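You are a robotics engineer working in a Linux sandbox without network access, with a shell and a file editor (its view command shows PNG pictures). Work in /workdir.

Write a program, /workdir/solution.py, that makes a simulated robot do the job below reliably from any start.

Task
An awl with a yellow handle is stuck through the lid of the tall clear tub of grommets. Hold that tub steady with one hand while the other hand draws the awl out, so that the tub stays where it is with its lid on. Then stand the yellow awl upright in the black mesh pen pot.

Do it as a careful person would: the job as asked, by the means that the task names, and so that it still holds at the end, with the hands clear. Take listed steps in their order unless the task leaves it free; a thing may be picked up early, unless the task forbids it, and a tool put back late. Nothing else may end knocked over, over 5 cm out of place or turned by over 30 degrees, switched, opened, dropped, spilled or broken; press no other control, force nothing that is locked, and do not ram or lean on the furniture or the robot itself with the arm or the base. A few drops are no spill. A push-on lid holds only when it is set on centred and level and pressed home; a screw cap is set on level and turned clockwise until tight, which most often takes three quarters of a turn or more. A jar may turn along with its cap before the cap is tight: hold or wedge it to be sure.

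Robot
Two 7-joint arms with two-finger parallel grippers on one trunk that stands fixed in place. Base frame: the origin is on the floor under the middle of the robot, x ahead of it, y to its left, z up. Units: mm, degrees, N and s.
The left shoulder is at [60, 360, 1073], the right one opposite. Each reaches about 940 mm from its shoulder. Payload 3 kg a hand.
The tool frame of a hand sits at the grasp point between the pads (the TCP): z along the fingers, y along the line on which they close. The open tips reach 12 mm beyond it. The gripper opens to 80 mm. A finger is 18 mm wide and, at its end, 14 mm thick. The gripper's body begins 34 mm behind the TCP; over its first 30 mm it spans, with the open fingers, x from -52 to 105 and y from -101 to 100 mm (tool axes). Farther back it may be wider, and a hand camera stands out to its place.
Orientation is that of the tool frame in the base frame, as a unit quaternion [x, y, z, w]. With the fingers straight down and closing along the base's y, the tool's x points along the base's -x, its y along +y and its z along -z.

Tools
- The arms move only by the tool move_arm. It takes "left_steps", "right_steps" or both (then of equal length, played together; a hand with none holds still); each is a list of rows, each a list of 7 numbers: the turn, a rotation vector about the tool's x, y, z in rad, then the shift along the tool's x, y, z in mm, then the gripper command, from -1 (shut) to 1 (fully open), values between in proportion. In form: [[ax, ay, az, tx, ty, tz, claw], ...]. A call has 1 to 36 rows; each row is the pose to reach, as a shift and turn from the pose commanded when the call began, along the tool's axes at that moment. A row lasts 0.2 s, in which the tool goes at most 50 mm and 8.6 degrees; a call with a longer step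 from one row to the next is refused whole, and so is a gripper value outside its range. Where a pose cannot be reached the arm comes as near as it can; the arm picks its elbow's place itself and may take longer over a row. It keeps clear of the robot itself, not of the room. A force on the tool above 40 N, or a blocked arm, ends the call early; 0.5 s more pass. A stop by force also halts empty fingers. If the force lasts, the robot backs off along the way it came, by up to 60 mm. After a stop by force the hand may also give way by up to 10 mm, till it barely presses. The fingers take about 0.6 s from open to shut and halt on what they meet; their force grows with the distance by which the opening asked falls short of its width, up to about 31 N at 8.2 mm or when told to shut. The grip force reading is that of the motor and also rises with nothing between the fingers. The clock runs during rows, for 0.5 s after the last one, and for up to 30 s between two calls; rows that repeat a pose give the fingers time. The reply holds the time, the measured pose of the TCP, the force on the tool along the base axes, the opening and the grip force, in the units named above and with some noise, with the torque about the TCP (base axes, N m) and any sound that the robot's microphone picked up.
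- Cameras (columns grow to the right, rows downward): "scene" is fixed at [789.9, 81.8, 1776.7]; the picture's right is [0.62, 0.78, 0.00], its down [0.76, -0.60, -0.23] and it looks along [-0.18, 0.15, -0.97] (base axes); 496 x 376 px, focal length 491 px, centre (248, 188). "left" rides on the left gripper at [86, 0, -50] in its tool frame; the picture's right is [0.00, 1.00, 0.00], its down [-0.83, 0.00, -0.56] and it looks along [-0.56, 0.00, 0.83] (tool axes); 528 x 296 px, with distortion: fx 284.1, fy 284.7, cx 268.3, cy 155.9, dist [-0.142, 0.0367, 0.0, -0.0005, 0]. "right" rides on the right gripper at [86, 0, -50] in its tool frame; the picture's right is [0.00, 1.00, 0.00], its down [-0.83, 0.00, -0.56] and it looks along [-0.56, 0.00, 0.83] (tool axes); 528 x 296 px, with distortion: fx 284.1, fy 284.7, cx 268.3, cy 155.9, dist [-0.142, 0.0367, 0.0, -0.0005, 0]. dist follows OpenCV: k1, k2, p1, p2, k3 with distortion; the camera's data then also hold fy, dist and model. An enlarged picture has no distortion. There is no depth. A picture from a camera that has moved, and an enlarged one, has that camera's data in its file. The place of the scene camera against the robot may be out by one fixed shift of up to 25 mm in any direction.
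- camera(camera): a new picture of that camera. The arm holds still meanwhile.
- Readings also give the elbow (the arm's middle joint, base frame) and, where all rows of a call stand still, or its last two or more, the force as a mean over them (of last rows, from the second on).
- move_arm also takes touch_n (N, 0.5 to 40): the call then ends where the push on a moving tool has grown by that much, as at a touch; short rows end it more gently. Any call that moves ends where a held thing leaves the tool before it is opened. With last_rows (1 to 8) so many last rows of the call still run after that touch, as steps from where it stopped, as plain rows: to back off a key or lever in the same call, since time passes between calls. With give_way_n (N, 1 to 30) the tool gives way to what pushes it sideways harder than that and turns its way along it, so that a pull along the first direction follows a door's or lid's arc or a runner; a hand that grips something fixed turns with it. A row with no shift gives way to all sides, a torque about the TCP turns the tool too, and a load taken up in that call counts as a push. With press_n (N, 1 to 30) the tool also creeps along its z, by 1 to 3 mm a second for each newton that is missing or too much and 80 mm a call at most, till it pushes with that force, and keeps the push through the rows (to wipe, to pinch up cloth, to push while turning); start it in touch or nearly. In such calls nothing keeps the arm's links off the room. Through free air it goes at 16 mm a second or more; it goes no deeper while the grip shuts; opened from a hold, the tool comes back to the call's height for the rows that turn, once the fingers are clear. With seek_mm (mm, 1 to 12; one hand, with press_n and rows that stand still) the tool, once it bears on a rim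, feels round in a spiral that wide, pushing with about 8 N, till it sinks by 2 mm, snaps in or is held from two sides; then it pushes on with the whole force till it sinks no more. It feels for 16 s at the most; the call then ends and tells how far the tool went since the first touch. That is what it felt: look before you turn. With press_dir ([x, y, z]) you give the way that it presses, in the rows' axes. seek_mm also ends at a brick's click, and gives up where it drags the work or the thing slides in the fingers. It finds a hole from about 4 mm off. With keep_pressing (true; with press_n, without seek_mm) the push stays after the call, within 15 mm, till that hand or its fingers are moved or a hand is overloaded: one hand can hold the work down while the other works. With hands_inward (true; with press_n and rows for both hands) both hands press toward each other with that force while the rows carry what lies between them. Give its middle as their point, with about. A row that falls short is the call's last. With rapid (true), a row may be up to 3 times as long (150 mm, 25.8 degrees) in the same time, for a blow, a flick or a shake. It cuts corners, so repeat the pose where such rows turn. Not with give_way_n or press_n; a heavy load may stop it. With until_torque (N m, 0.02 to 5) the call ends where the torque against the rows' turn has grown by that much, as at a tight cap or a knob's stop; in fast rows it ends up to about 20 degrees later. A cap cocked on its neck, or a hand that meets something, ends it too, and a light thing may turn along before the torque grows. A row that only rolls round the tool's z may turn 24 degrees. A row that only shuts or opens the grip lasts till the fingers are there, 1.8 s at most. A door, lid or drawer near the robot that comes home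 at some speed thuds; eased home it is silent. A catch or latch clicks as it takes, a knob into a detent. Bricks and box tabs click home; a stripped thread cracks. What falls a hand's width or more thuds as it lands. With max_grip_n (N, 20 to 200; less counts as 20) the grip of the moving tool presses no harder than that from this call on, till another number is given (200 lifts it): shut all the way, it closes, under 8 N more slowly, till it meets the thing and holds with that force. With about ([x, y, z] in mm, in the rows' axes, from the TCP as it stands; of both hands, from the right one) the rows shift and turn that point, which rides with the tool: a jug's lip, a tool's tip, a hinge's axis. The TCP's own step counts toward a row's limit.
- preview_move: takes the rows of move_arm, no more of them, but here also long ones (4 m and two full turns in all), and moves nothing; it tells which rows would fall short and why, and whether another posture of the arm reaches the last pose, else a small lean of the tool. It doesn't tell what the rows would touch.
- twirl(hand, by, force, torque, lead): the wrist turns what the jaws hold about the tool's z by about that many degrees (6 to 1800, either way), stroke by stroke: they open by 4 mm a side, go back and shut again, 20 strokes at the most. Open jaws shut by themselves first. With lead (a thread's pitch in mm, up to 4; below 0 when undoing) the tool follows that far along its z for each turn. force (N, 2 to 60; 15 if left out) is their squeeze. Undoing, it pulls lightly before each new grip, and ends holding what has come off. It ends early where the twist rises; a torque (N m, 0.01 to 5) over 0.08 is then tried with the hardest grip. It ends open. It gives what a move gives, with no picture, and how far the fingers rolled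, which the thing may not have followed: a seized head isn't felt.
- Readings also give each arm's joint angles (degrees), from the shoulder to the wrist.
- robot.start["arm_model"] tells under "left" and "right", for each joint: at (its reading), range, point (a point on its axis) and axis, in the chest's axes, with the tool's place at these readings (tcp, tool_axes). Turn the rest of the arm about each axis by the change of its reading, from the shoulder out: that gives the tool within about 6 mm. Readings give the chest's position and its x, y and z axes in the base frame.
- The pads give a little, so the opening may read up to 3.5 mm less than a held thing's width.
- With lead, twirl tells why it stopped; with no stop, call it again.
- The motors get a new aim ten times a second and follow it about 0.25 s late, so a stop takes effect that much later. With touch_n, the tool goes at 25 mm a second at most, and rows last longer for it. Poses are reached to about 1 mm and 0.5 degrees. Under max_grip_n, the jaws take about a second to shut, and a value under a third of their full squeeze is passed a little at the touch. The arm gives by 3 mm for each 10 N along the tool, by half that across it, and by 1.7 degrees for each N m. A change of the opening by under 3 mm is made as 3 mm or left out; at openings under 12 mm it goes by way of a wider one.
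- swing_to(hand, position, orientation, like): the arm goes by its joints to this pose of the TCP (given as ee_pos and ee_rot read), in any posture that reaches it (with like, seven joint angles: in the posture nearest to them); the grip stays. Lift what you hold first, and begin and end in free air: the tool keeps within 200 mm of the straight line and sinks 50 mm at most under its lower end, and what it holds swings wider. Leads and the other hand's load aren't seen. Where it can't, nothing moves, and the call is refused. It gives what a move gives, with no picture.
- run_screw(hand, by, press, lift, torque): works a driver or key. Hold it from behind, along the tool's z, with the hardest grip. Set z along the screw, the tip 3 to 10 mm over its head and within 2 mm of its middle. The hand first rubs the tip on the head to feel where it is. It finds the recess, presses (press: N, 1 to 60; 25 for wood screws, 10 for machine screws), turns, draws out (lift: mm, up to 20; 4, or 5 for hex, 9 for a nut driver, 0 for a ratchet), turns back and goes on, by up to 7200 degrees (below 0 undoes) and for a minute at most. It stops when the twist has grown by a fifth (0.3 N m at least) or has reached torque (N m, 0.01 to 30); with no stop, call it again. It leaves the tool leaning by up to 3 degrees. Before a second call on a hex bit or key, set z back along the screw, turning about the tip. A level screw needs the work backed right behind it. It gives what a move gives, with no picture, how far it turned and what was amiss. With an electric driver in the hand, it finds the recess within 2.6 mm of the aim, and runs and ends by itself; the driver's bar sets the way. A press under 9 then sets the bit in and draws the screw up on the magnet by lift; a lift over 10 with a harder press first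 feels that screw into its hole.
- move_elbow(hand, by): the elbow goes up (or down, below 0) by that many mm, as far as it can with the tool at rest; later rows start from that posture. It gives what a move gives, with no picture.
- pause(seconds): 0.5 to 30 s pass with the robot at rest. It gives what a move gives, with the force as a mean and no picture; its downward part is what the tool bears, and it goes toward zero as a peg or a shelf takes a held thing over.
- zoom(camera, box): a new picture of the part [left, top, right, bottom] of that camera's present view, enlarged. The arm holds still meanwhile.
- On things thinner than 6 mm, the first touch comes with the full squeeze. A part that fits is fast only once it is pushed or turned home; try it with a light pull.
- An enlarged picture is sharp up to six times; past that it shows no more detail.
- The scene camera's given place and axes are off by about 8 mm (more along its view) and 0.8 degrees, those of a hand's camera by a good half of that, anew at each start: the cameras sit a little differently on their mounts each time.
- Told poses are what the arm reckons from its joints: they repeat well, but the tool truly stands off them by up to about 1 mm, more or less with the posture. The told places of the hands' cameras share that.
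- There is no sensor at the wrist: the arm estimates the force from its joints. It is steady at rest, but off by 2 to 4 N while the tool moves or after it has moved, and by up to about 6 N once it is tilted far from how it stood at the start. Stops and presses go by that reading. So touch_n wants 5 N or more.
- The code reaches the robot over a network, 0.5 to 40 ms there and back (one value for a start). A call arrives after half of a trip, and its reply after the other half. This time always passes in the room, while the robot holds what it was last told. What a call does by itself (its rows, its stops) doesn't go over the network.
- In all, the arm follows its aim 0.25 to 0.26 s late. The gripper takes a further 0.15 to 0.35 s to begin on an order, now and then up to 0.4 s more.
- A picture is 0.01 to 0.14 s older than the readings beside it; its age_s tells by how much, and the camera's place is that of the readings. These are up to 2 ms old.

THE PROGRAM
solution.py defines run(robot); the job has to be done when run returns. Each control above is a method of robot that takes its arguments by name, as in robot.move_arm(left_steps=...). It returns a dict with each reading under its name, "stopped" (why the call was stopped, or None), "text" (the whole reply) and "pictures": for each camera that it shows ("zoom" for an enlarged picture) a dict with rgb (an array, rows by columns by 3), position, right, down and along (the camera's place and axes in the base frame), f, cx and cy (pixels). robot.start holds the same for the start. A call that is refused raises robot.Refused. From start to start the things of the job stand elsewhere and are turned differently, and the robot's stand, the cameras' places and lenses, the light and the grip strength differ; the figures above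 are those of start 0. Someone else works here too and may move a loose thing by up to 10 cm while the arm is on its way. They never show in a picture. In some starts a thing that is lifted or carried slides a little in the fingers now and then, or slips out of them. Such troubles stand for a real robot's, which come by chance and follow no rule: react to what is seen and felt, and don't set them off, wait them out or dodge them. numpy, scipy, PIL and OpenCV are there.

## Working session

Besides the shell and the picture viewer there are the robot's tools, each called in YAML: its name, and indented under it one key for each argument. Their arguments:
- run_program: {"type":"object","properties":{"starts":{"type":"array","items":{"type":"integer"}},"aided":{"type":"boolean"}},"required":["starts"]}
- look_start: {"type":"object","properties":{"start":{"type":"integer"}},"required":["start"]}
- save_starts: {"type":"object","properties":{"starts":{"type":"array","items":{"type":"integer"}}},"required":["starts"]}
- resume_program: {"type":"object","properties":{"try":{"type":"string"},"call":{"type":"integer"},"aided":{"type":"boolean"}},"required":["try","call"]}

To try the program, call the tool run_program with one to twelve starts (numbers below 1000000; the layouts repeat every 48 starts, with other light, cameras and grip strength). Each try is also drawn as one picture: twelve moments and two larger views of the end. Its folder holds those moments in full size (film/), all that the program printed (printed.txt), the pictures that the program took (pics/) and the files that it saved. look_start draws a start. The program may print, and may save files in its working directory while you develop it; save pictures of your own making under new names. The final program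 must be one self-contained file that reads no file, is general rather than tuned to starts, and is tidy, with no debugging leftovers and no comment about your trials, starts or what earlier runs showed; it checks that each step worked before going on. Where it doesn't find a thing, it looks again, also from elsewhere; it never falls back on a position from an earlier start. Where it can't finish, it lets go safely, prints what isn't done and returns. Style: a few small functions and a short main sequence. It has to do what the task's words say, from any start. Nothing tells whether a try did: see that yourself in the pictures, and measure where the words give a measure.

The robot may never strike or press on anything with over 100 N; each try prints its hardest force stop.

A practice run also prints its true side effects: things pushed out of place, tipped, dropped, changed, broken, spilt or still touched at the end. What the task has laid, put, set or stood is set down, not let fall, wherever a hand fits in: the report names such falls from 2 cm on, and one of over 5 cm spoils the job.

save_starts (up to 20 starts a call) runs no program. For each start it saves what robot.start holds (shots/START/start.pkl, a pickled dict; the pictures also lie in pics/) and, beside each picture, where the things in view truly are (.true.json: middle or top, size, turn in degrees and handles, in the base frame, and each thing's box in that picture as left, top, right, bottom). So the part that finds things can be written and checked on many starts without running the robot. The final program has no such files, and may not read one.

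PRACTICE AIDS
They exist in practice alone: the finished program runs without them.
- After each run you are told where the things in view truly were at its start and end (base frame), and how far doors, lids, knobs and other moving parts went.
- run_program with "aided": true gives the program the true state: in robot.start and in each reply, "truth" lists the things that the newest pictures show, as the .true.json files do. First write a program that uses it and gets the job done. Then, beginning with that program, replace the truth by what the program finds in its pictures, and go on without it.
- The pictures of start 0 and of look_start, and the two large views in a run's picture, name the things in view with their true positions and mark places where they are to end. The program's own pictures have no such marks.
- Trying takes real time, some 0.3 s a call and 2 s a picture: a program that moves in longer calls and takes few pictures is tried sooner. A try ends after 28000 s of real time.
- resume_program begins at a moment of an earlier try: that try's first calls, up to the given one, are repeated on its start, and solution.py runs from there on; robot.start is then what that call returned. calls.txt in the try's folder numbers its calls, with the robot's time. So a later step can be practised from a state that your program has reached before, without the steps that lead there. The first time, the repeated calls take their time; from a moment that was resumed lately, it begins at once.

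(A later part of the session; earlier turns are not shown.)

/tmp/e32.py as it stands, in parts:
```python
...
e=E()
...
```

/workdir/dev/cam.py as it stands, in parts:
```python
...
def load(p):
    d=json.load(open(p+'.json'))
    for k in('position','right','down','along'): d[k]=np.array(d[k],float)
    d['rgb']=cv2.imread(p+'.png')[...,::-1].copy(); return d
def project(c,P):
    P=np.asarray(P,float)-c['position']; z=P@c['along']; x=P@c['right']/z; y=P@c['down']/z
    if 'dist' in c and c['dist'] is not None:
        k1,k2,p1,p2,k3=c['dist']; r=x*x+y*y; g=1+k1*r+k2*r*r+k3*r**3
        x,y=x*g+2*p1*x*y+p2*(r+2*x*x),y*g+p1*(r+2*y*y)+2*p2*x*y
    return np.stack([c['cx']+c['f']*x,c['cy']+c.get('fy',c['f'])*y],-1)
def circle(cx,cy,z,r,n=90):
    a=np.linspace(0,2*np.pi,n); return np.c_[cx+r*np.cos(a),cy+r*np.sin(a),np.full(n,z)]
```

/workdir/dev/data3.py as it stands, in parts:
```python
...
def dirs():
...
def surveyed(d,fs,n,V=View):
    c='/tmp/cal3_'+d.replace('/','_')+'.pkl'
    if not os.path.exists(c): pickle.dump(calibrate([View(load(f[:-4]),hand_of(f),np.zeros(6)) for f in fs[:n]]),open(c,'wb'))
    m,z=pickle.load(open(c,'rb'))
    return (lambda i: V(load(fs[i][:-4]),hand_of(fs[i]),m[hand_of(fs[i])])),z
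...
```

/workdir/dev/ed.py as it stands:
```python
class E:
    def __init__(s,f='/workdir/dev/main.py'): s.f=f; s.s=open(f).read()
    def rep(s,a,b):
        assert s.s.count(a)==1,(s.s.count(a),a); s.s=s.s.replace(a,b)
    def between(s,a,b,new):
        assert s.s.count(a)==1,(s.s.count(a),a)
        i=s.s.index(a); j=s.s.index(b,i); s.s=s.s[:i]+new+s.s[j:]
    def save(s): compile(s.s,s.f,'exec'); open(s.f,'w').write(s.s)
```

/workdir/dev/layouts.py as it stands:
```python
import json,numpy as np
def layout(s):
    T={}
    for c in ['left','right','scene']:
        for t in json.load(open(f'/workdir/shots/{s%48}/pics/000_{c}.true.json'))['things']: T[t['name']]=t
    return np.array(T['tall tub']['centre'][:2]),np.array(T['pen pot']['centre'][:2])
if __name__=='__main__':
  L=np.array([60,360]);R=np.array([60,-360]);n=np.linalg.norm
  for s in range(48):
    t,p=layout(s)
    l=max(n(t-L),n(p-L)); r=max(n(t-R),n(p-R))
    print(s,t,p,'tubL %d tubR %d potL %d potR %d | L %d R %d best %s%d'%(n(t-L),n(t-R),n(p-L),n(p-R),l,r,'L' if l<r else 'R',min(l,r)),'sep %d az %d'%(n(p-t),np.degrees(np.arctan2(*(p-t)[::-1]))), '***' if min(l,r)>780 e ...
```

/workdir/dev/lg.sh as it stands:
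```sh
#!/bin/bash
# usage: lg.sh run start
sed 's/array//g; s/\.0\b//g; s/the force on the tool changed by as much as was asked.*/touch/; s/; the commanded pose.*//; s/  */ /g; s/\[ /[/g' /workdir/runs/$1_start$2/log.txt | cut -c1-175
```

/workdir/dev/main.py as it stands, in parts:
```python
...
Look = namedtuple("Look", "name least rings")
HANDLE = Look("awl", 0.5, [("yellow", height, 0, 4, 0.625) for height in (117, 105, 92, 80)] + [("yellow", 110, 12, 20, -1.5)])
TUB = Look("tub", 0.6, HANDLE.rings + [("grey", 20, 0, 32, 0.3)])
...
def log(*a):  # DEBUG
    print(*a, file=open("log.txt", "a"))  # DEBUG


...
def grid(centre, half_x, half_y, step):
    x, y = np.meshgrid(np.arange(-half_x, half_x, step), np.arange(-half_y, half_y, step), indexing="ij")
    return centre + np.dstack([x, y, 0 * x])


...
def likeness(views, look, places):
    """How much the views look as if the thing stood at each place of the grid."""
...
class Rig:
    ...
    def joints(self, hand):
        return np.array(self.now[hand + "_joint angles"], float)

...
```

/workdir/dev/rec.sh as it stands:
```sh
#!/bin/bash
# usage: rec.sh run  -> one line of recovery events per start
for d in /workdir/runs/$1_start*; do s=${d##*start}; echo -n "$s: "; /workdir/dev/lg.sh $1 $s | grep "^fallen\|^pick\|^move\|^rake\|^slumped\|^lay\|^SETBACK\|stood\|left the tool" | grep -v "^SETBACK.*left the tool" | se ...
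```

run_program:
  starts: [200,201,202,203,204,205,206,207,208,209,210,211]

```text
start 200: the program ran to its end; ended at 732 s after 309 calls; force stops 0; side effects: none; picture: runs/044_start200/film.png
truly, at the start (base frame, mm): tall tub middle [700.0, -110.0, 812.0], turned -90.0 degrees; grommet awl middle [699.0, -110.0, 819.0], turned -70.0 degrees; pen pot middle [629.0, 297.0, 809.0], turned 1.0 degrees; tall tub lid middle [700.0, -110.0, 863.0], turned -90.0 degrees
truly, at the end (base frame, mm): tall tub middle [709.0, -120.0, 812.0], turned -73.0 degrees; grommet awl middle [636.0, 318.0, 818.0], turned -44.0 degrees; pen pot middle [630.0, 297.0, 809.0], turned 1.0 degrees
Looking again, because the awl is not in the fingers.
swing left [-12.  -1.   8. 111.   0.  70. -85.] [ 10.9  -1.2 -15.2 111.   -0.4  70.2 -84.2] None
Looking again, because the awl is not in the fingers.
swing left [-12.  -1.   8. 111.   0.  70. -85.] [ 10.9  -1.2 -15.3 111.1  -0.2  70.1 -84.7] None
Looking again, because the awl is not in the fingers.
swing left [-12.  -1.   8. 111.   0.  70. -85.] [ 12.   -1.1 -16.3 110.8  -0.4  70.3 -84.4] None
Looking again, because the awl did not come down on the floor of the pot.
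swing left [-13.  -1.   8. 111.   0.  70. -85.] [ 10.8  -1.2 -15.2 111.   -0.3  70.3 -84. ] None
swing left [-12.  -1.   8. 111.   0.  70. -85.] [ 11.3  -1.3 -15.6 111.   -0.3  70.5 -84.1] None
Done: the awl stands in the pen pot.

start 201: the program ran to its end; ended at 309 s after 133 calls; force stops 0; side effects: none; picture: runs/044_start201/film.png
truly, at the start (base frame, mm): tall tub middle [700.0, -324.0, 812.0], turned -90.0 degrees; grommet awl middle [699.0, -324.0, 819.0], turned -70.0 degrees; pen pot middle [646.0, -60.0, 809.0], turned -131.0 degrees; tall tub lid middle [700.0, -324.0, 863.0], turned -90.0 degrees
truly, at the end (base frame, mm): tall tub middle [703.0, -325.0, 812.0], turned -92.0 degrees; grommet awl middle [641.0, -40.0, 818.0], turned -25.0 degrees; pen pot middle [646.0, -61.0, 809.0], turned -133.0 degrees
truly, parts that move: tool case lid turns from 0 (shut) to 105 (open) degrees: -0 at the start, -0 to -0 on the way, -0 at the end
Looking again, because the awl is not in the fingers.
Looking again, because the awl has slipped.
Looking again, because the awl is not in the fingers.
Done: the awl stands in the pen pot.

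start 202: the program ran to its end; ended at 181 s after 74 calls; force stops 0; side effects: none; picture: runs/044_start202/film.png
truly, at the start (base frame, mm): tall tub middle [600.0, -264.0, 812.0], turned -90.0 degrees; grommet awl middle [598.0, -264.0, 819.0], turned -70.0 degrees; pen pot middle [673.0, -139.0, 809.0], turned 1.0 degrees; tall tub lid middle [600.0, -264.0, 863.0], turned -90.0 degrees
truly, at the end (base frame, mm): tall tub middle [601.0, -267.0, 812.0], turned -87.0 degrees; grommet awl middle [674.0, -163.0, 819.0], turned -59.0 degrees; pen pot middle [673.0, -139.0, 809.0], turned 1.0 degrees
truly, parts that move: tool case lid turns from 0 (shut) to 105 (open) degrees: -0 at the start, -0 to -0 on the way, -0 at the end
Done: the awl stands in the pen pot.

start 203: the program ran to its end; ended at 174 s after 72 calls; force stops 0; side effects: none; picture: runs/044_start203/film.png
truly, at the start (base frame, mm): tall tub middle [596.0, -200.0, 812.0], turned -90.0 degrees; grommet awl middle [595.0, -200.0, 819.0], turned -70.0 degrees; pen pot middle [715.0, -58.0, 809.0], turned -162.0 degrees; tall tub lid middle [596.0, -200.0, 863.0], turned -90.0 degrees
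truly, at the end (base frame, mm): tall tub middle [600.0, -197.0, 812.0], turned -93.0 degrees; grommet awl middle [705.0, -37.0, 819.0], turned -91.0 degrees; pen pot middle [715.0, -58.0, 809.0], turned -162.0 degrees
Done: the awl stands in the pen pot.

start 204: the program ran to its end; ended at 181 s after 73 calls; force stops 0; side effects: none; picture: runs/044_start204/film.png
truly, at the start (base frame, mm): tall tub middle [700.0, -215.0, 812.0], turned -90.0 degrees; grommet awl middle [699.0, -215.0, 819.0], turned -70.0 degrees; pen pot middle [525.0, 228.0, 809.0], turned -63.0 degrees; tall tub lid middle [700.0, -215.0, 863.0], turned -90.0 degrees
truly, at the end (base frame, mm): tall tub middle [701.0, -218.0, 812.0], turned -88.0 degrees; grommet awl middle [536.0, 209.0, 818.0], turned -30.0 degrees; pen pot middle [525.0, 228.0, 809.0], turned -63.0 degrees
Done: the awl stands in the pen pot.

start 205: the program ran to its end; ended at 180 s after 73 calls; force stops 0; side effects: none; picture: runs/044_start205/film.png
truly, at the start (base frame, mm): tall tub middle [700.0, 27.0, 812.0], turned -90.0 degrees; grommet awl middle [699.0, 27.0, 819.0], turned -70.0 degrees; pen pot middle [831.0, 226.0, 809.0], turned -14.0 degrees; tall tub lid middle [700.0, 27.0, 863.0], turned -90.0 degrees
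truly, at the end (base frame, mm): tall tub middle [700.0, 28.0, 812.0], turned -91.0 degrees; grommet awl middle [813.0, 242.0, 819.0], turned 2.0 degrees; pen pot middle [831.0, 226.0, 809.0], turned -14.0 degrees
Done: the awl stands in the pen pot.

start 206: the program ran to its end; ended at 175 s after 72 calls; force stops 0; side effects: none; picture: runs/044_start206/film.png
truly, at the start (base frame, mm): tall tub middle [600.0, -215.0, 812.0], turned -90.0 degrees; grommet awl middle [599.0, -215.0, 819.0], turned -70.0 degrees; pen pot middle [522.0, 6.0, 809.0], turned 71.0 degrees; tall tub lid middle [600.0, -215.0, 863.0], turned -90.0 degrees
truly, at the end (base frame, mm): tall tub middle [599.0, -220.0, 812.0], turned -91.0 degrees; grommet awl middle [522.0, -17.0, 819.0], turned -39.0 degrees; pen pot middle [522.0, 6.0, 809.0], turned 71.0 degrees
truly, parts that move: tool case lid turns from 0 (shut) to 105 (open) degrees: -0 at the start, -0 to -0 on the way, -0 at the end
Done: the awl stands in the pen pot.

start 207: the program ran to its end; ended at 172 s after 71 calls; force stops 0; side effects: none; picture: runs/044_start207/film.png
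truly, at the start (base frame, mm): tall tub middle [544.0, -200.0, 812.0], turned -90.0 degrees; grommet awl middle [543.0, -200.0, 819.0], turned -70.0 degrees; pen pot middle [575.0, -55.0, 809.0], turned -4.0 degrees; tall tub lid middle [544.0, -200.0, 863.0], turned -90.0 degrees
truly, at the end (base frame, mm): tall tub middle [543.0, -197.0, 812.0], turned -91.0 degrees; grommet awl middle [565.0, -73.0, 818.0], turned -91.0 degrees; pen pot middle [574.0, -55.0, 809.0], turned -2.0 degrees
truly, parts that move: tool case lid turns from 0 (shut) to 105 (open) degrees: -0 at the start, -0 to -0 on the way, -0 at the end
swing right [ 52.   2. -11. 108.   0.  71.  81.] [ 25.8   2.   15.4 107.6  -0.4  70.6  81.3] None
Done: the awl stands in the pen pot.

start 208: the program ran to its end; ended at 186 s after 74 calls; force stops 0; side effects: none; picture: runs/044_start208/film.png
truly, at the start (base frame, mm): tall tub middle [600.0, -224.0, 812.0], turned -90.0 degrees; grommet awl middle [599.0, -224.0, 819.0], turned -70.0 degrees; pen pot middle [620.0, 29.0, 809.0], turned 107.0 degrees; tall tub lid middle [600.0, -224.0, 863.0], turned -90.0 degrees
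truly, at the end (base frame, mm): tall tub middle [600.0, -227.0, 812.0], turned -88.0 degrees; grommet awl middle [619.0, 6.0, 819.0], turned -62.0 degrees; pen pot middle [620.0, 29.0, 809.0], turned 107.0 degrees
truly, parts that move: tool case lid turns from 0 (shut) to 105 (open) degrees: -0 at the start, -0 to -0 on the way, -0 at the end
Done: the awl stands in the pen pot.

start 209: the program ran to its end; ended at 177 s after 72 calls; force stops 0; side effects: none; picture: runs/044_start209/film.png
truly, at the start (base frame, mm): tall tub middle [600.0, 3.0, 812.0], turned -90.0 degrees; grommet awl middle [599.0, 3.0, 819.0], turned -70.0 degrees; pen pot middle [563.0, 335.0, 809.0], turned -111.0 degrees; tall tub lid middle [600.0, 3.0, 863.0], turned -90.0 degrees
truly, at the end (base frame, mm): tall tub middle [602.0, 6.0, 812.0], turned -94.0 degrees; grommet awl middle [562.0, 315.0, 818.0], turned -72.0 degrees; pen pot middle [563.0, 335.0, 809.0], turned -111.0 degrees
truly, parts that move: tool case lid turns from 0 (shut) to 105 (open) degrees: -0 at the start, -0 to -0 on the way, -0 at the end
Done: the awl stands in the pen pot.

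start 210: the program ran to its end; ended at 177 s after 72 calls; force stops 0; side effects: none; picture: runs/044_start210/film.png
truly, at the start (base frame, mm): tall tub middle [650.0, 10.0, 812.0], turned -90.0 degrees; grommet awl middle [649.0, 10.0, 819.0], turned -70.0 degrees; pen pot middle [673.0, 199.0, 809.0], turned -21.0 degrees; tall tub lid middle [650.0, 10.0, 863.0], turned -90.0 degrees
truly, at the end (base frame, mm): tall tub middle [652.0, 11.0, 812.0], turned -92.0 degrees; grommet awl middle [674.0, 178.0, 818.0], turned -59.0 degrees; pen pot middle [673.0, 199.0, 809.0], turned -21.0 degrees
truly, parts that move: tool case lid turns from 0 (shut) to 105 (open) degrees: -0 at the start, -0 to -0 on the way, -0 at the end
Done: the awl stands in the pen pot.

start 211: the program ran to its end; ended at 181 s after 73 calls; force stops 0; side effects: none; picture: runs/044_start211/film.png
truly, at the start (base frame, mm): tall tub middle [549.0, -100.0, 812.0], turned -90.0 degrees; grommet awl middle [548.0, -100.0, 819.0], turned -70.0 degrees; pen pot middle [578.0, 386.0, 809.0], turned 156.0 degrees; tall tub lid middle [549.0, -100.0, 863.0], turned -90.0 degrees
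truly, at the end (base frame, mm): tall tub middle [550.0, -95.0, 812.0], turned -95.0 degrees; grommet awl middle [600.0, 381.0, 819.0], turned 15.0 degrees; pen pot middle [578.0, 386.0, 809.0], turned 157.0 degrees
truly, parts that move: tool case lid turns from 0 (shut) to 105 (open) degrees: -0 at the start, -0 to -0 on the way, -0 at the end
Done: the awl stands in the pen pot.
```

```bash
cd /workdir; dev/rec.sh 044 700; for s in $(seq 200 211); do dev/lg.sh 044 $s | grep "^holder" | tr '\n' ' '; echo; done; dev/lg.sh 044 200 | grep -v "^carry" | head -90
```

```text
200: !the awl is not in the fingers No !the awl did not come down on the lay [613. 77. 806.] [135. -55. 0.] 30 @662,33/318 pick-r(138,-45) 

201: LOST slumped-r(340,-12) LOST slumped-r(332,-12) slumped-r(288,-12) 

202: 
203: 
204: 
205: 
206: 
207: 
208: 
209: 
210: 
211: 
holder [0. 0. 0.1] [2.3, 0.8, 15.7] 45.1 5.9 
holder [0.3 -0.3 0.3] [2.1, -0.2, 15.6] 35.5 5.3 
holder [-0.1 -0.2 -0.3] [2.5, 0, 15.4] 38.7 5.1 
holder [-0.1 0. 0.1] [-1.1, -0.7, 16.8] 44.5 4.5 
holder [-0.1 -0.1 0. ] [-1.1, 0.1, 16.9] 41.6 5 
holder [0. 0.1 0. ] [-4, -0.8, 16.3] 42 6.9 
holder [0. 0. 0.] [-1.6, 0.9, 16.4] 46 5.6 
holder [0. 0.1 0. ] [-0.2, -3.2, 15.3] 47.9 5.6 
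holder [-0.1 -0.2 0. ] [0.3, -1, 16.2] 40 6.9 
holder [0.1 0. 0. ] [2.2, -2, 15.9] 45.2 7.1 
holder [0.1 0.1 0. ] [2.1, 1.4, 16] 45.6 6.3 
holder [0. 0. 0.] [-0.9, -1.1, 16.5] 45 6.3 
find tub 620 [699. -109. 761.] 1.02
find pen pot 620 [631. 295. 761.] 0.88
plan left [-100. 72. -135.] 79 [45. 15. 0.] 81
find awl 12 [698. -110. 761.] 0.58
find awl 12 [698. -110.5 761. ] 0.57
find awl 12 [698. -110.5 761. ] 0.58
slide left [0.5 -0.6 6.6] [0.9, 0.3, 0.1] 50 stopped in row 10 (left hand): touch
hold [1.9 -0.8 -1.4] [2.1, 1.6, 16.6] 46.2 10.3
find awl 12 [708.5 -102.5 761. ] 0.62
slide right [0.2 -0.4 28. ] [2.6, -5.4, -0.4] 27.8 stopped in row 4 (right hand): touch
take [10.1 6.2 18. ] 15 [34.6 0. 128.4]
SETBACK 117.9 the awl is not in the fingers None
slide left [-0.8 0.9 -8.9] [2.3, -1.2, -2.6] 50.3 None
find pen pot 130 [630. 296. 761.] 0.7
find pen pot 12 [630.5 295.5 761. ] 0.73
in pot True 176 0.06 0.03
find tub 20 [703. -114.5 761. ] 1.12
find pen pot 620 [631. 295. 761.] 0.84
plan left [-100. 72. -135.] 79 [45. 15. 0.] 81
find awl 12 [702. -115. 761.] 0.61
find awl 12 [701.5 -115.5 761. ] 0.61
find awl 12 [702. -115. 761.] 0.61
slide left [0.4 0.3 6.1] [1.7, 0, 0] 50.7 stopped in row 11 (left hand): touch
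hold [1.9 -0.2 -2.7] [2.1, 1.5, 16.6] 48.8 9
find awl 12 [709. -105.5 761. ] 0.57
slide right [0.1 0.2 10. ] [1.2, -1.7, -0.5] 28.1 stopped in row 18 (right hand): touch
take [6.8 9. -0.2] 15 [30.3 0. 110.8]
SETBACK 263.9 the awl is not in the fingers None
slide left [-2.5 0.2 -9.6] [3.8, 1, -3.1] 50 None
find pen pot 130 [630. 296. 761.] 0.69
find pen pot 12 [630.5 295. 761. ] 0.73
in pot True 168 0.06 0.03
find tub 20 [706. -115.5 761. ] 1.07
find pen pot 620 [631. 295. 761.] 0.87
plan left [-100. 72. -135.] 79 [45. 15. 0.] 81
find awl 12 [705.5 -115.5 761. ] 0.66
find awl 12 [705.5 -115.5 761. ] 0.64
find awl 12 [705.5 -115.5 761. ] 0.66
slide left [0.9 -0.2 6.6] [2.4, 0.5, -1.8] 50.3 stopped in row 11 (left hand): touch
hold [1.6 -0.3 -2.7] [1.1, 1.1, 16.2] 48.8 11.4
find awl 12 [713.5 -106.5 761. ] 0.68
slide right [0.2 0.5 10.3] [0.5, -1.6, 0.6] 28.1 stopped in row 16 (right hand): touch
take [8.2 9.1 0. ] 15 [30.3 0. 110.9]
SETBACK 405.7 the awl is not in the fingers None
slide left [-1.5 0.1 -10.5] [2.6, -0.3, -2.8] 49.2 None
find pen pot 130 [630. 296. 761.] 0.69
find pen pot 12 [630.5 295.5 761. ] 0.73
in pot True 168 0.06 0.04
find tub 20 [709.5 -116. 761. ] 1.14
find pen pot 620 [631. 295. 761.] 0.86
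plan left [-100. 72. -135.] 78 [45. 15. 0.] 81
find awl 12 [709.5 -116. 761. ] 0.7
find awl 12 [709. -116.5 761. ] 0.69
find awl 12 [709.5 -116. 761. ] 0.69
slide left [0. -0.3 6.9] [1.6, 0.4, -0.5] 49.2 stopped in row 10 (left hand): touch
hold [2.5 -0.2 -1.1] [2.1, 1.2, 15.9] 45.5 8.2
find awl 12 [718. -110. 761.] 0.65
slide right [-0.4 -0.1 10.4] [1.3, -2.9, -0.8] 28.1 stopped in row 16 (right hand): touch
take [8.5 6. 0.2] 15 [29.8 0. 111.3]
holder [0. 0. 0.1] [2.3, 0.8, 15.7] 45.1 5.9
slide left [-2.1 -0.2 -9.7] [3, 0.4, -3.3] 50.3 None
stand [90. 26. 0.] 34
find pen pot 130 [630. 296. 761.] 0.46
find pen pot 12 [629.5 296. 761. ] 0.48
slide right [-0.3 0.4 13.7] [1.3, -1.3, 1.4] 9.6 stopped in row 14 (right hand): touch
down [-0.3 0.4 28.7]
SETBACK 585.7 the awl did not come down on the floor of the pot stopped in row 14 (right hand): touch
lay [613. 77. 806.] [135. -55. 0.] 30
find pen pot 130 [630.5 295. 761. ] 0.71
find pen pot 12 [631. 295. 761.] 0.73
in pot True 176 0.07 0.03
find tub 20 [733.5 -111.5 761. ] 0.32
find pen pot 620 [631. 295. 761.] 0.85
fallen [621.13710349 70.38261213 766.48587097] 318 0.52 0.3 middle [662. 33. 766.]
pick right [626. 66. 776.] [138. -45. 0.] 55 0 [0. 0. 0.]
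slide right [0.1 0.8 8.2] [1.4, -1, 2.1] 28.5 stopped in row 17 (right hand): touch
take [0. 0.8 -1.6] 45 [68.7 0. 80.6]
stand [75. 34. 0.] 25
find pen pot 130 [630. 294. 761.] 0.49
find pen pot 12 [629.5 295. 761. ] 0.52
slide right [-0.4 -0.1 4.3] [2.4, -0.9, 3.2] 11.1 stopped in row 15 (right hand): touch
down [-0.4 -0.1 -3.7]
find pen pot 130 [630.5 296. 761. ] 0.66
find pen pot 12 [631. 295.5 761. ] 0.69
in pot True 72 0.58 0.18
```

View /workdir/runs/044_start200/film.png

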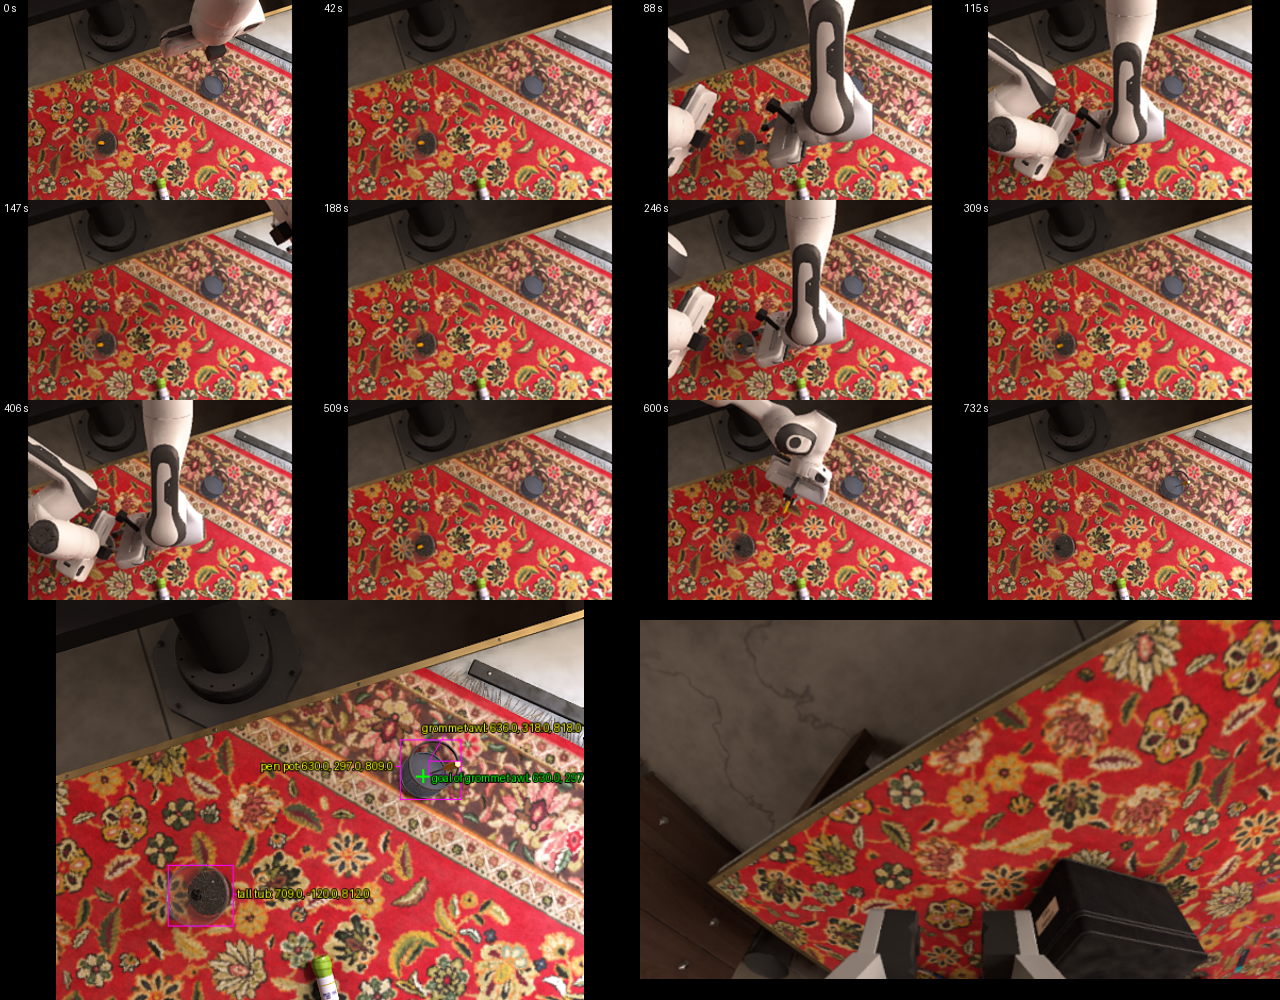

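```bash
cd /workdir; ls runs/044_start200/pics/*.png | sed -n 14,22p; cat dev/mos.py; cat dev/cam.py | head -30
```

```text
runs/044_start200/pics/025_left.png
runs/044_start200/pics/027_right.png
runs/044_start200/pics/036_right.png
runs/044_start200/pics/039_right.png
runs/044_start200/pics/042_right.png
runs/044_start200/pics/050_right.png
runs/044_start200/pics/071_left.png
runs/044_start200/pics/074_left.png
runs/044_start200/pics/078_left.png
import sys,cv2,numpy as np,os
out=sys.argv[1]; cols=int(sys.argv[2]); W=int(sys.argv[3]); fs=sys.argv[4:]
ims=[cv2.imread(f) for f in fs]
H=max(int(round(i.shape[0]*W/i.shape[1])) for i in ims); H=min(H,int(W*0.8))
t=[]
for f,i in zip(fs,ims):
    k=min(W/i.shape[1],H/i.shape[0]); i=cv2.resize(i,None,fx=k,fy=k,interpolation=cv2.INTER_CUBIC if k>1 else cv2.INTER_AREA)[:H,:W]
    c=np.zeros((H,W,3),np.uint8); c[:i.shape[0],:i.shape[1]]=i
    p=f.split('/'); cv2.putText(c,(p[-3][-9:]+' ' if len(p)>2 else '')+p[-1][:-4],(4,16),0,0.5,(0,255,0),1); t.append(c)
while len(t)%cols: t.append(np.zeros((H,W,3),np.uint8))
cv2.imwrite(out,np.vstack([np.hstack(t[i:i+cols]) for i in range(0,len(t),cols)]))
import json,cv2,numpy as np
def load(p):
    d=json.load(open(p+'.json'))
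    for k in('position','right','down','along'): d[k]=np.array(d[k],float)
    d['rgb']=cv2.imread(p+'.png')[...,::-1].copy(); return d
def project(c,P):
    P=np.asarray(P,float)-c['position']; z=P@c['along']; x=P@c['right']/z; y=P@c['down']/z
    if 'dist' in c and c['dist'] is not None:
        k1,k2,p1,p2,k3=c['dist']; r=x*x+y*y; g=1+k1*r+k2*r*r+k3*r**3
        x,y=x*g+2*p1*x*y+p2*(r+2*x*x),y*g+p1*(r+2*y*y)+2*p2*x*y
    return np.stack([c['cx']+c['f']*x,c['cy']+c.get('fy',c['f'])*y],-1)
def circle(cx,cy,z,r,n=90):
    a=np.linspace(0,2*np.pi,n); return np.c_[cx+r*np.cos(a),cy+r*np.sin(a),np.full(n,z)]
```

```bash
cd /tmp; cat > /workdir/dev/t33.py <<'EOF'
import sys; sys.path.insert(0,'/workdir/dev')
from data3 import *
from cam import project
d,fs,n=dirs()[200]; get,z=surveyed(d,fs,n); T=[]
for i in (14,15):
    v=get(i); c=dict(v.picture); c['position']=v.position; c['right'],c['down'],c['along']=v.axes.T
    im=cv2.resize(c['rgb'][...,::-1],None,fx=4,fy=4,interpolation=cv2.INTER_CUBIC); ye=cv2.cvtColor(cv2.resize(np.uint8(255*v.colours['yellow']),None,fx=4,fy=4),cv2.COLOR_GRAY2BGR)
    for p,col in (((698,-110.5),(0,255,0)),((708.5,-102.5),(255,0,255))):
        for h in (117,105,92,80):
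            u=project(c,np.r_[p,z+h])*4
            for m in (im,ye): cv2.circle(m,tuple(np.int32(u)),3,col,-1)
    u=np.int32(project(c,np.r_[698,-110,z+100])*4); T.append(np.hstack([m[max(0,u[1]-220):u[1]+220,u[0]-300:u[0]+300] for m in (im,ye)]))
cv2.imwrite('/tmp/o.png',np.vstack(T))
EOF
python /workdir/dev/t33.py
```

```text
(no output)
```

View /tmp/o.png

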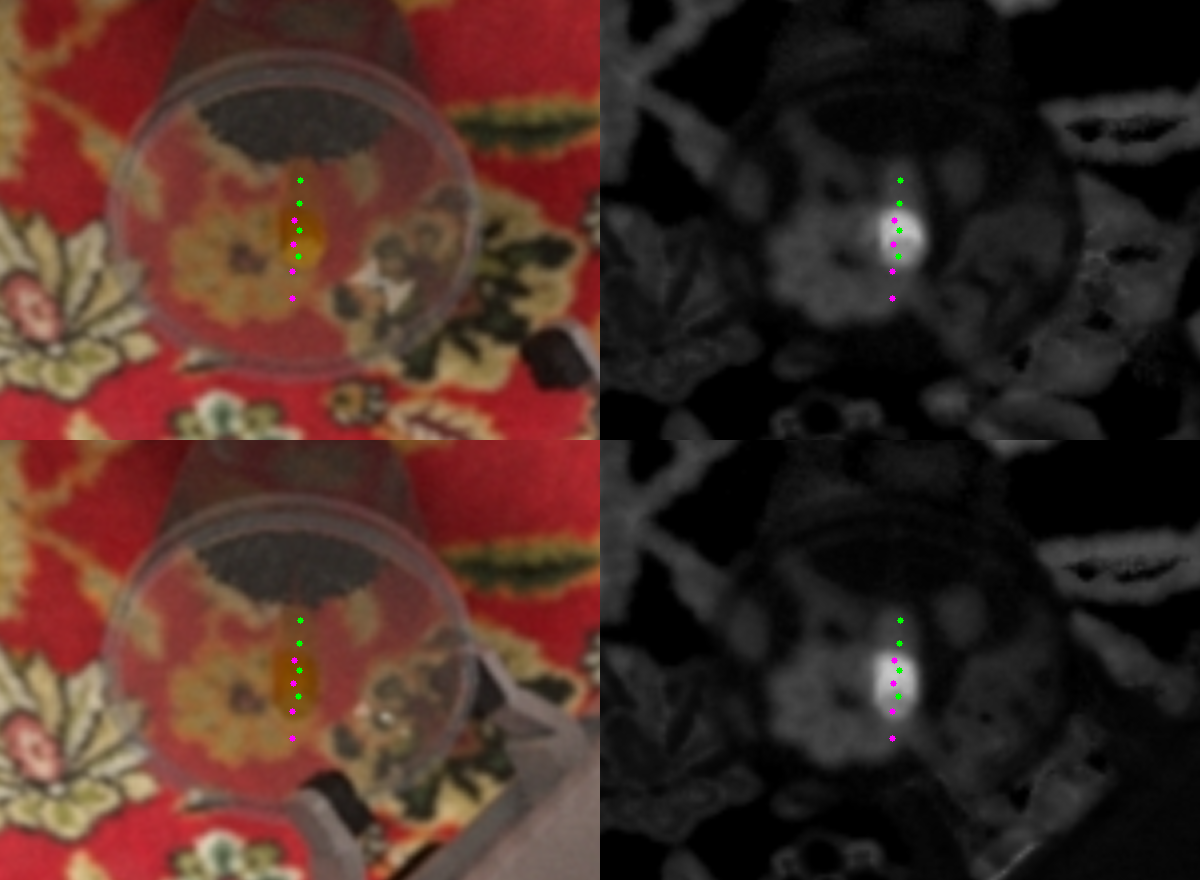

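```bash
cd /tmp; grep -h "trace held" /workdir/runs/042_start53/log.txt | head -1; cat > /workdir/dev/t34.py <<'EOF'
import sys,re; sys.path.insert(0,'/workdir/dev')
from data3 import *
def items():
    out=[]
    for s,(d,fs,n) in sorted(dirs().items()):
        if len(fs)<n+4 or not os.path.exists(d+'/log.txt'): continue
        L=open(d+'/log.txt').read(); get,z=surveyed(d,fs,n); tub,pot=layout(s%48)
        m=re.search(r'find (?:tub|awl) \d+ \[ *([-\d.]+) +([-\d.]+)',L)
        if not m or np.linalg.norm(np.float32(m.groups())-tub)>8: continue
        p0=load(fs[n][:-4])['position']; same=[i for i in range(n,min(len(fs),n+7)) if np.linalg.norm(load(fs[i][:-4])['position']-p0)<1.5]
        if len(same)<4: continue
        out.append((s,0,get(same[0]),np.r_[tub-[1,0],z]))
        h=re.search(r'trace held.*?\]\), \[([-\d.]+), ([-\d.]+)',L)
        if h: out.append((s,1,get(same[-1]),np.r_[np.float32(h.groups()),z]))
        elif s==200: out.append((s,1,get(same[-1]),np.r_[701,-110,z]))
    return out
if not os.path.exists('/tmp/hv.pkl'):
    I=items()
    for _,_,v,_ in I: v.colours={k:v.colours[k] for k in('yellow','grey')}
    pickle.dump(I,open('/tmp/hv.pkl','wb'))
I=pickle.load(open('/tmp/hv.pkl','rb'))
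def ev(name,rings):
    look=Look('a',0,rings); R=[]
    for s,k,v,t in I:
        P=grid(t,45,45,.5); d=np.linalg.norm(P-t,axis=2); S=likeness([v],look,P)*(d<20); e=(P.reshape(-1,3)[S.argmax()]-t)[:2]
        u=(t-v.position)[:2]; u/=np.linalg.norm(u); R.append([s,k,S.max(),e@u,e@[-u[1],u[0]],np.linalg.norm(e),S.max()-(S*(d>7)).max()])
    R=np.array(R); w=R[np.argsort(-R[:,5])[:5]]
    print(name,len(R),'score min/med %.2f %.2f'%(R[:,2].min(),np.median(R[:,2])),'along %.1f+-%.1f'%(R[:,3].mean(),R[:,3].std()),'across %.1f+-%.1f'%(R[:,4].mean(),R[:,4].std()),'margin',np.percentile(R[:,6]/R[:,2],[0,5,50]).round(2),'worst',[(int(a[0]),int(a[1]),round(float(a[5]),1)) for a in w],flush=True)
Y=lambda hs,ws,r=4: [("yellow",h,0,r,w) for h,w in zip(hs,ws)]
if __name__=='__main__':
    ev('old',HANDLE.rings)
    ev('top',Y((113,106),(1,1))+[("yellow",110,12,20,-1.5)])
    ev('top+',Y((113,106,92,80),(1,1,.25,.25))+[("yellow",110,12,20,-1.5)])
    ev('top1',Y((110,),(2,),6)+[("yellow",110,10,16,-1.5)])
    ev('top1+',Y((110,),(2,),6)+Y((92,80),(.25,.25))+[("yellow",110,10,16,-1.5)])
    ev('t3',Y((115,106,92,80),(1,1,.25,.25))+[("yellow",110,12,20,-1.5)])
EOF
time python /workdir/dev/t34.py
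```

```text
trace held t 99.0 gap 79.9 F [0.4, 0.8, 1.6] (array([-48.8,   2.1, 241.8]), [601.0, -36.0, 819.0], 2) [([600, -34, 812], -90), ([600, -35, 863], -91)]
old 159 score min/med 0.56 0.87 along -0.1+-2.3 across 0.2+-1.7 margin [0.   0.02 0.1 ] worst [(200, 1, 10.6), (31, 0, 7.6), (27, 0, 5.5), (27, 1, 4.9), (49, 0, 4.9)]
top 159 score min/med 0.63 0.89 along -3.7+-1.7 across 0.2+-1.7 margin [0.   0.   0.08] worst [(25, 0, 8.0), (27, 0, 8.0), (27, 1, 7.2), (44, 1, 7.2), (73, 0, 7.2)]
top+ 159 score min/med 0.69 1.03 along -2.5+-2.1 across 0.2+-1.7 margin [0.   0.02 0.11] worst [(25, 0, 7.5), (27, 0, 7.5), (76, 0, 6.5), (73, 0, 6.2), (74, 0, 6.1)]
top1 159 score min/med 0.52 0.78 along -3.0+-1.6 across 0.1+-1.8 margin [0.   0.02 0.11] worst [(25, 0, 7.5), (27, 0, 7.5), (47, 0, 6.1), (76, 0, 6.0), (3, 1, 5.9)]
top1+ 159 score min/med 0.59 0.93 along -2.0+-1.7 across 0.2+-1.8 margin [0.   0.04 0.14] worst [(27, 0, 7.0), (25, 0, 6.5), (47, 0, 5.6), (76, 0, 5.5), (3, 1, 5.1)]
t3 159 score min/med 0.67 1.02 along -2.9+-1.9 across 0.2+-1.7 margin [0.   0.01 0.08] worst [(27, 0, 8.0), (25, 0, 7.5), (76, 0, 6.5), (47, 0, 6.1), (73, 0, 6.1)]
real	1m16.062s
user	1m20.208s
sys	0m2.075s
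```

```bash
cd /tmp; cat > /workdir/dev/t35.py <<'EOF'
import sys; sys.path.insert(0,'/workdir/dev')
from t34 import *
if sys.argv[1]=='a':
    ev('106',Y((106,),(2,),6)+[("yellow",106,10,16,-1.5)])
    ev('107+',Y((107,),(2,),6)+Y((88,),(.5,))+[("yellow",107,10,16,-1.5)])
    ev('110,102',Y((110,102),(1,1),5)+[("yellow",106,12,20,-1.5)])
    ev('111,102,85',Y((111,102,85),(1,1,.4),5)+[("yellow",108,12,20,-1.5)])
else:
    ev('111,102,85,-130',Y((111,102,85,132),(1,1,.4,-.5),5)+[("yellow",108,12,20,-1)])
    ev('107,-128',Y((107,),(2,),6)+Y((128,),(-.5,),5)+[("yellow",107,10,16,-1)])
    ev('105r7',Y((105,),(2,),7)+[("yellow",105,10,16,-1.5)])
    ev('106r7+',Y((106,),(2,),7)+Y((85,),(.4,))+[("yellow",107,11,18,-1.5)])
EOF
python /workdir/dev/t35.py a > a0.txt & python /workdir/dev/t35.py b > a1.txt; wait; cat a0.txt a1.txt
```

```text
106 159 score min/med 0.52 0.78 along -0.8+-1.7 across 0.1+-1.8 margin [0.02 0.08 0.2 ] worst [(25, 0, 5.5), (27, 0, 5.5), (3, 1, 5.0), (96, 0, 4.1), (76, 0, 4.0)]
107+ 159 score min/med 0.61 0.95 along -0.1+-1.8 across 0.2+-1.8 margin [0.02 0.08 0.18] worst [(25, 0, 5.0), (27, 0, 5.0), (3, 1, 4.5), (235, 1, 4.3), (96, 0, 4.3)]
110,102 159 score min/med 0.58 0.85 along -1.5+-1.6 across 0.2+-1.7 margin [0.01 0.05 0.17] worst [(25, 0, 6.0), (27, 0, 6.0), (3, 1, 5.1), (27, 1, 4.9), (73, 0, 4.6)]
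111,102,85 159 score min/med 0.62 0.96 along -0.9+-1.7 across 0.2+-1.7 margin [0.01 0.06 0.15] worst [(25, 0, 5.5), (27, 0, 5.5), (3, 1, 5.1), (76, 0, 4.5), (27, 1, 4.5)]
111,102,85,-130 159 score min/med 0.58 0.96 along -0.3+-1.7 across 0.1+-1.7 margin [0.03 0.08 0.19] worst [(3, 1, 5.0), (27, 0, 5.0), (25, 0, 4.6), (27, 1, 4.0), (76, 0, 4.0)]
107,-128 159 score min/med 0.47 0.76 along -0.3+-1.7 across 0.1+-1.8 margin [0.04 0.11 0.27] worst [(3, 1, 5.0), (27, 0, 5.0), (25, 0, 4.6), (61, 1, 4.5), (205, 0, 4.5)]
105r7 159 score min/med 0.46 0.72 along -0.0+-1.5 across 0.2+-1.8 margin [0.01 0.09 0.21] worst [(33, 1, 5.6), (3, 1, 4.6), (27, 0, 4.5), (205, 0, 4.3), (61, 1, 4.3)]
106r7+ 159 score min/med 0.54 0.86 along 0.0+-1.7 across 0.2+-1.8 margin [0.02 0.07 0.17] worst [(3, 1, 4.5), (27, 0, 4.5), (25, 0, 4.5), (49, 0, 4.3), (235, 1, 4.3)]
```

```bash
cd /tmp; cat > /workdir/dev/t36.py <<'EOF'
import sys; sys.path.insert(0,'/workdir/dev')
from t34 import *
NEW=[("yellow",107,0,6,2),("yellow",88,0,4,.4),("yellow",128,0,5,-.4),("yellow",107,10,16,-1.2)]
if sys.argv[1]=='0': ev('new',NEW)
LS=[TUB,Look('t',0,NEW+[("grey", 20, 0, 32, 0.3)])]
R=[]
for k,(s,(d,fs,n)) in enumerate(sorted(dirs().items())):
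    if k%2!=int(sys.argv[1]): continue
    get,z=surveyed(d,fs,n); v=[get(i) for i in range(n)]; tub,pot=layout(s%48); row=[s]
    P=grid(np.array([600.,0,z]),400,600,2); dist=np.linalg.norm(P[...,:2]-tub+[1,0],axis=2)
    for L in LS:
        S=likeness(v,L,P); t=S*(dist<20); row+=[t.max(),(S*(dist>20)).max(),dist.ravel()[t.argmax()]]
    R.append(row)
np.save('/tmp/R%s.npy'%sys.argv[1],R)
EOF
python /workdir/dev/t36.py 0 & python /workdir/dev/t36.py 1; wait; python -c "
import numpy as np; np.set_printoptions(suppress=True,linewidth=150)
R=np.vstack([np.load('/tmp/R%d.npy'%i) for i in (0,1)]); print(len(R)); print(np.percentile(R[:,1:],[0,3,10,50,90,97,100],axis=0).round(2)); print(R[np.argsort(R[:,4]-R[:,5])[:6]].round(2))"
```

```text
new 159 score min/med 0.54 0.90 along 0.5+-1.7 across 0.2+-1.8 margin [0.03 0.1  0.22] worst [(235, 1, 5.0), (61, 1, 4.7), (201, 0, 4.6), (3, 1, 4.6), (205, 0, 4.3)]
90
[[0.76 0.36 0.   0.9  0.4  0.  ]
 [0.89 0.4  0.   1.02 0.41 0.  ]
 [1.   0.42 1.   1.14 0.43 1.  ]
 [1.14 0.46 2.24 1.22 0.45 2.  ]
 [1.36 0.5  3.61 1.31 0.5  3.  ]
 [1.41 0.55 4.24 1.36 0.52 3.31]
 [1.46 0.67 6.4  1.4  0.54 4.24]]
[[33.    0.76  0.53  4.47  0.9   0.46  2.  ]
 [ 2.    0.84  0.61  6.4   0.98  0.44  2.24]
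 [43.    1.1   0.45  3.61  1.03  0.47  3.  ]
 [28.    0.85  0.36  2.24  0.99  0.4   2.24]
 [ 0.    0.91  0.49  3.61  1.1   0.47  3.  ]
 [58.    1.29  0.5   1.    1.18  0.52  1.  ]]
```

```bash
cd /tmp; cat > /tmp/e33.py <<'EOF'
import sys; sys.path.insert(0,'/workdir/dev')
from ed import E
e=E()
e.between('HANDLE = Look(','POT = Look(','''HANDLE = Look("awl", 0.42, [("yellow", 107, 0, 6, 2), ("yellow", 107, 10, 16, -1.2),
                            ("yellow", 88, 0, 4, 0.4), ("yellow", 128, 0, 5, -0.4)])
TUB = Look("tub", 0.68, HANDLE.rings + [("grey", 20, 0, 32, 0.3)])
''')
e.rep('''        if abs(joints - self.joints(hand)).max() > 15: print("swing", hand, np.round(joints), self.joints(hand), self.now["stopped"])  # DEBUG
''','')
e.save()
EOF
python e33.py; cd /workdir; cp dev/main.py solution.py; dev/lg.sh 044 201 | grep -v "^carry" | sed -n 9,70p
```

```text
find awl 12 [696.5 -321. 758.4] 0.85
slide right [0.6 0. 11.1] [0.8, -1.7, -0.1] 28.1 stopped in row 17 (right hand): touch
take [-2.1 2.2 1. ] 0 [-1.00e-01 0.00e+00 1.16e+02]
holder [0.3 -0.3 0.3] [2.1, -0.2, 15.6] 35.5 5.3
slide left [-0.8 0.4 -6. ] [2.1, -1.2, 0.4] 50.3 None
stand [150. 11. 0.] 53
find pen pot 130 [644. -58. 758.4] 0.84
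find pen pot 12 [644.5 -58.5 758.4] 0.89
slide right [-0.7 -0.1 0.5] [2.3, -1.5, 0] 0 stopped in row 14 (right hand): the held thing left the tool
down [-0.7 -0.1 15.5]
SETBACK 160.5 the awl is not in the fingers stopped in row 14 (right hand): the held thing left the tool
find pen pot 130 [645.5 -59.5 758.4] 0.81
find pen pot 12 [646. -59.5 758.4] 0.84
in pot False 160 0.3 0.62
slumped right [634. -55. 838.] [340. -12. 0.] 85
take [-0.4 -1.1 0.3] -50 [-64.2 0. 63.3]
slide right [-0.6 0.6 -71.8] [1.8, -1.6, -1] 0 stopped in row 7 (right hand): the held thing left the tool
SETBACK 199.2 the awl has slipped stopped in row 7 (right hand): the held thing left the tool
find pen pot 130 [645. -60.5 758.4] 0.78
find pen pot 12 [646. -60.5 758.4] 0.83
in pot False 152 0.32 0.63
slumped right [635. -54. 838.] [332. -12. 0.] 85
take [0.6 0.7 1.2] -50 [-64.2 -0. 64.2]
stand [330. -39. 0.] 88
SETBACK 242.4 the awl is not in the fingers stopped in row 10 (right hand): the held thing left the tool
find pen pot 130 [647. -61.5 758.4] 0.77
find pen pot 12 [646. -61. 758.4] 0.83
in pot False 108 0.19 0.57
slumped right [642. -49. 838.] [288. -12. 0.] 67
take [-1. -0.6 1.4] -50 [-64.2 0. 64.4]
stand [285. -39. 0.] 70
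find pen pot 130 [647. -62. 758.4] 0.85
find pen pot 12 [646. -61.5 758.4] 0.93
slide right [0.6 0.7 18.7] [3.2, 0.3, 3.2] 11.3 stopped in row 7 (right hand): touch
down [0.6 0.7 10.7]
find pen pot 130 [645. -60.5 758.4] 0.79
find pen pot 12 [645.5 -60. 758.4] 0.84
in pot True 104 0.53 0.07
```

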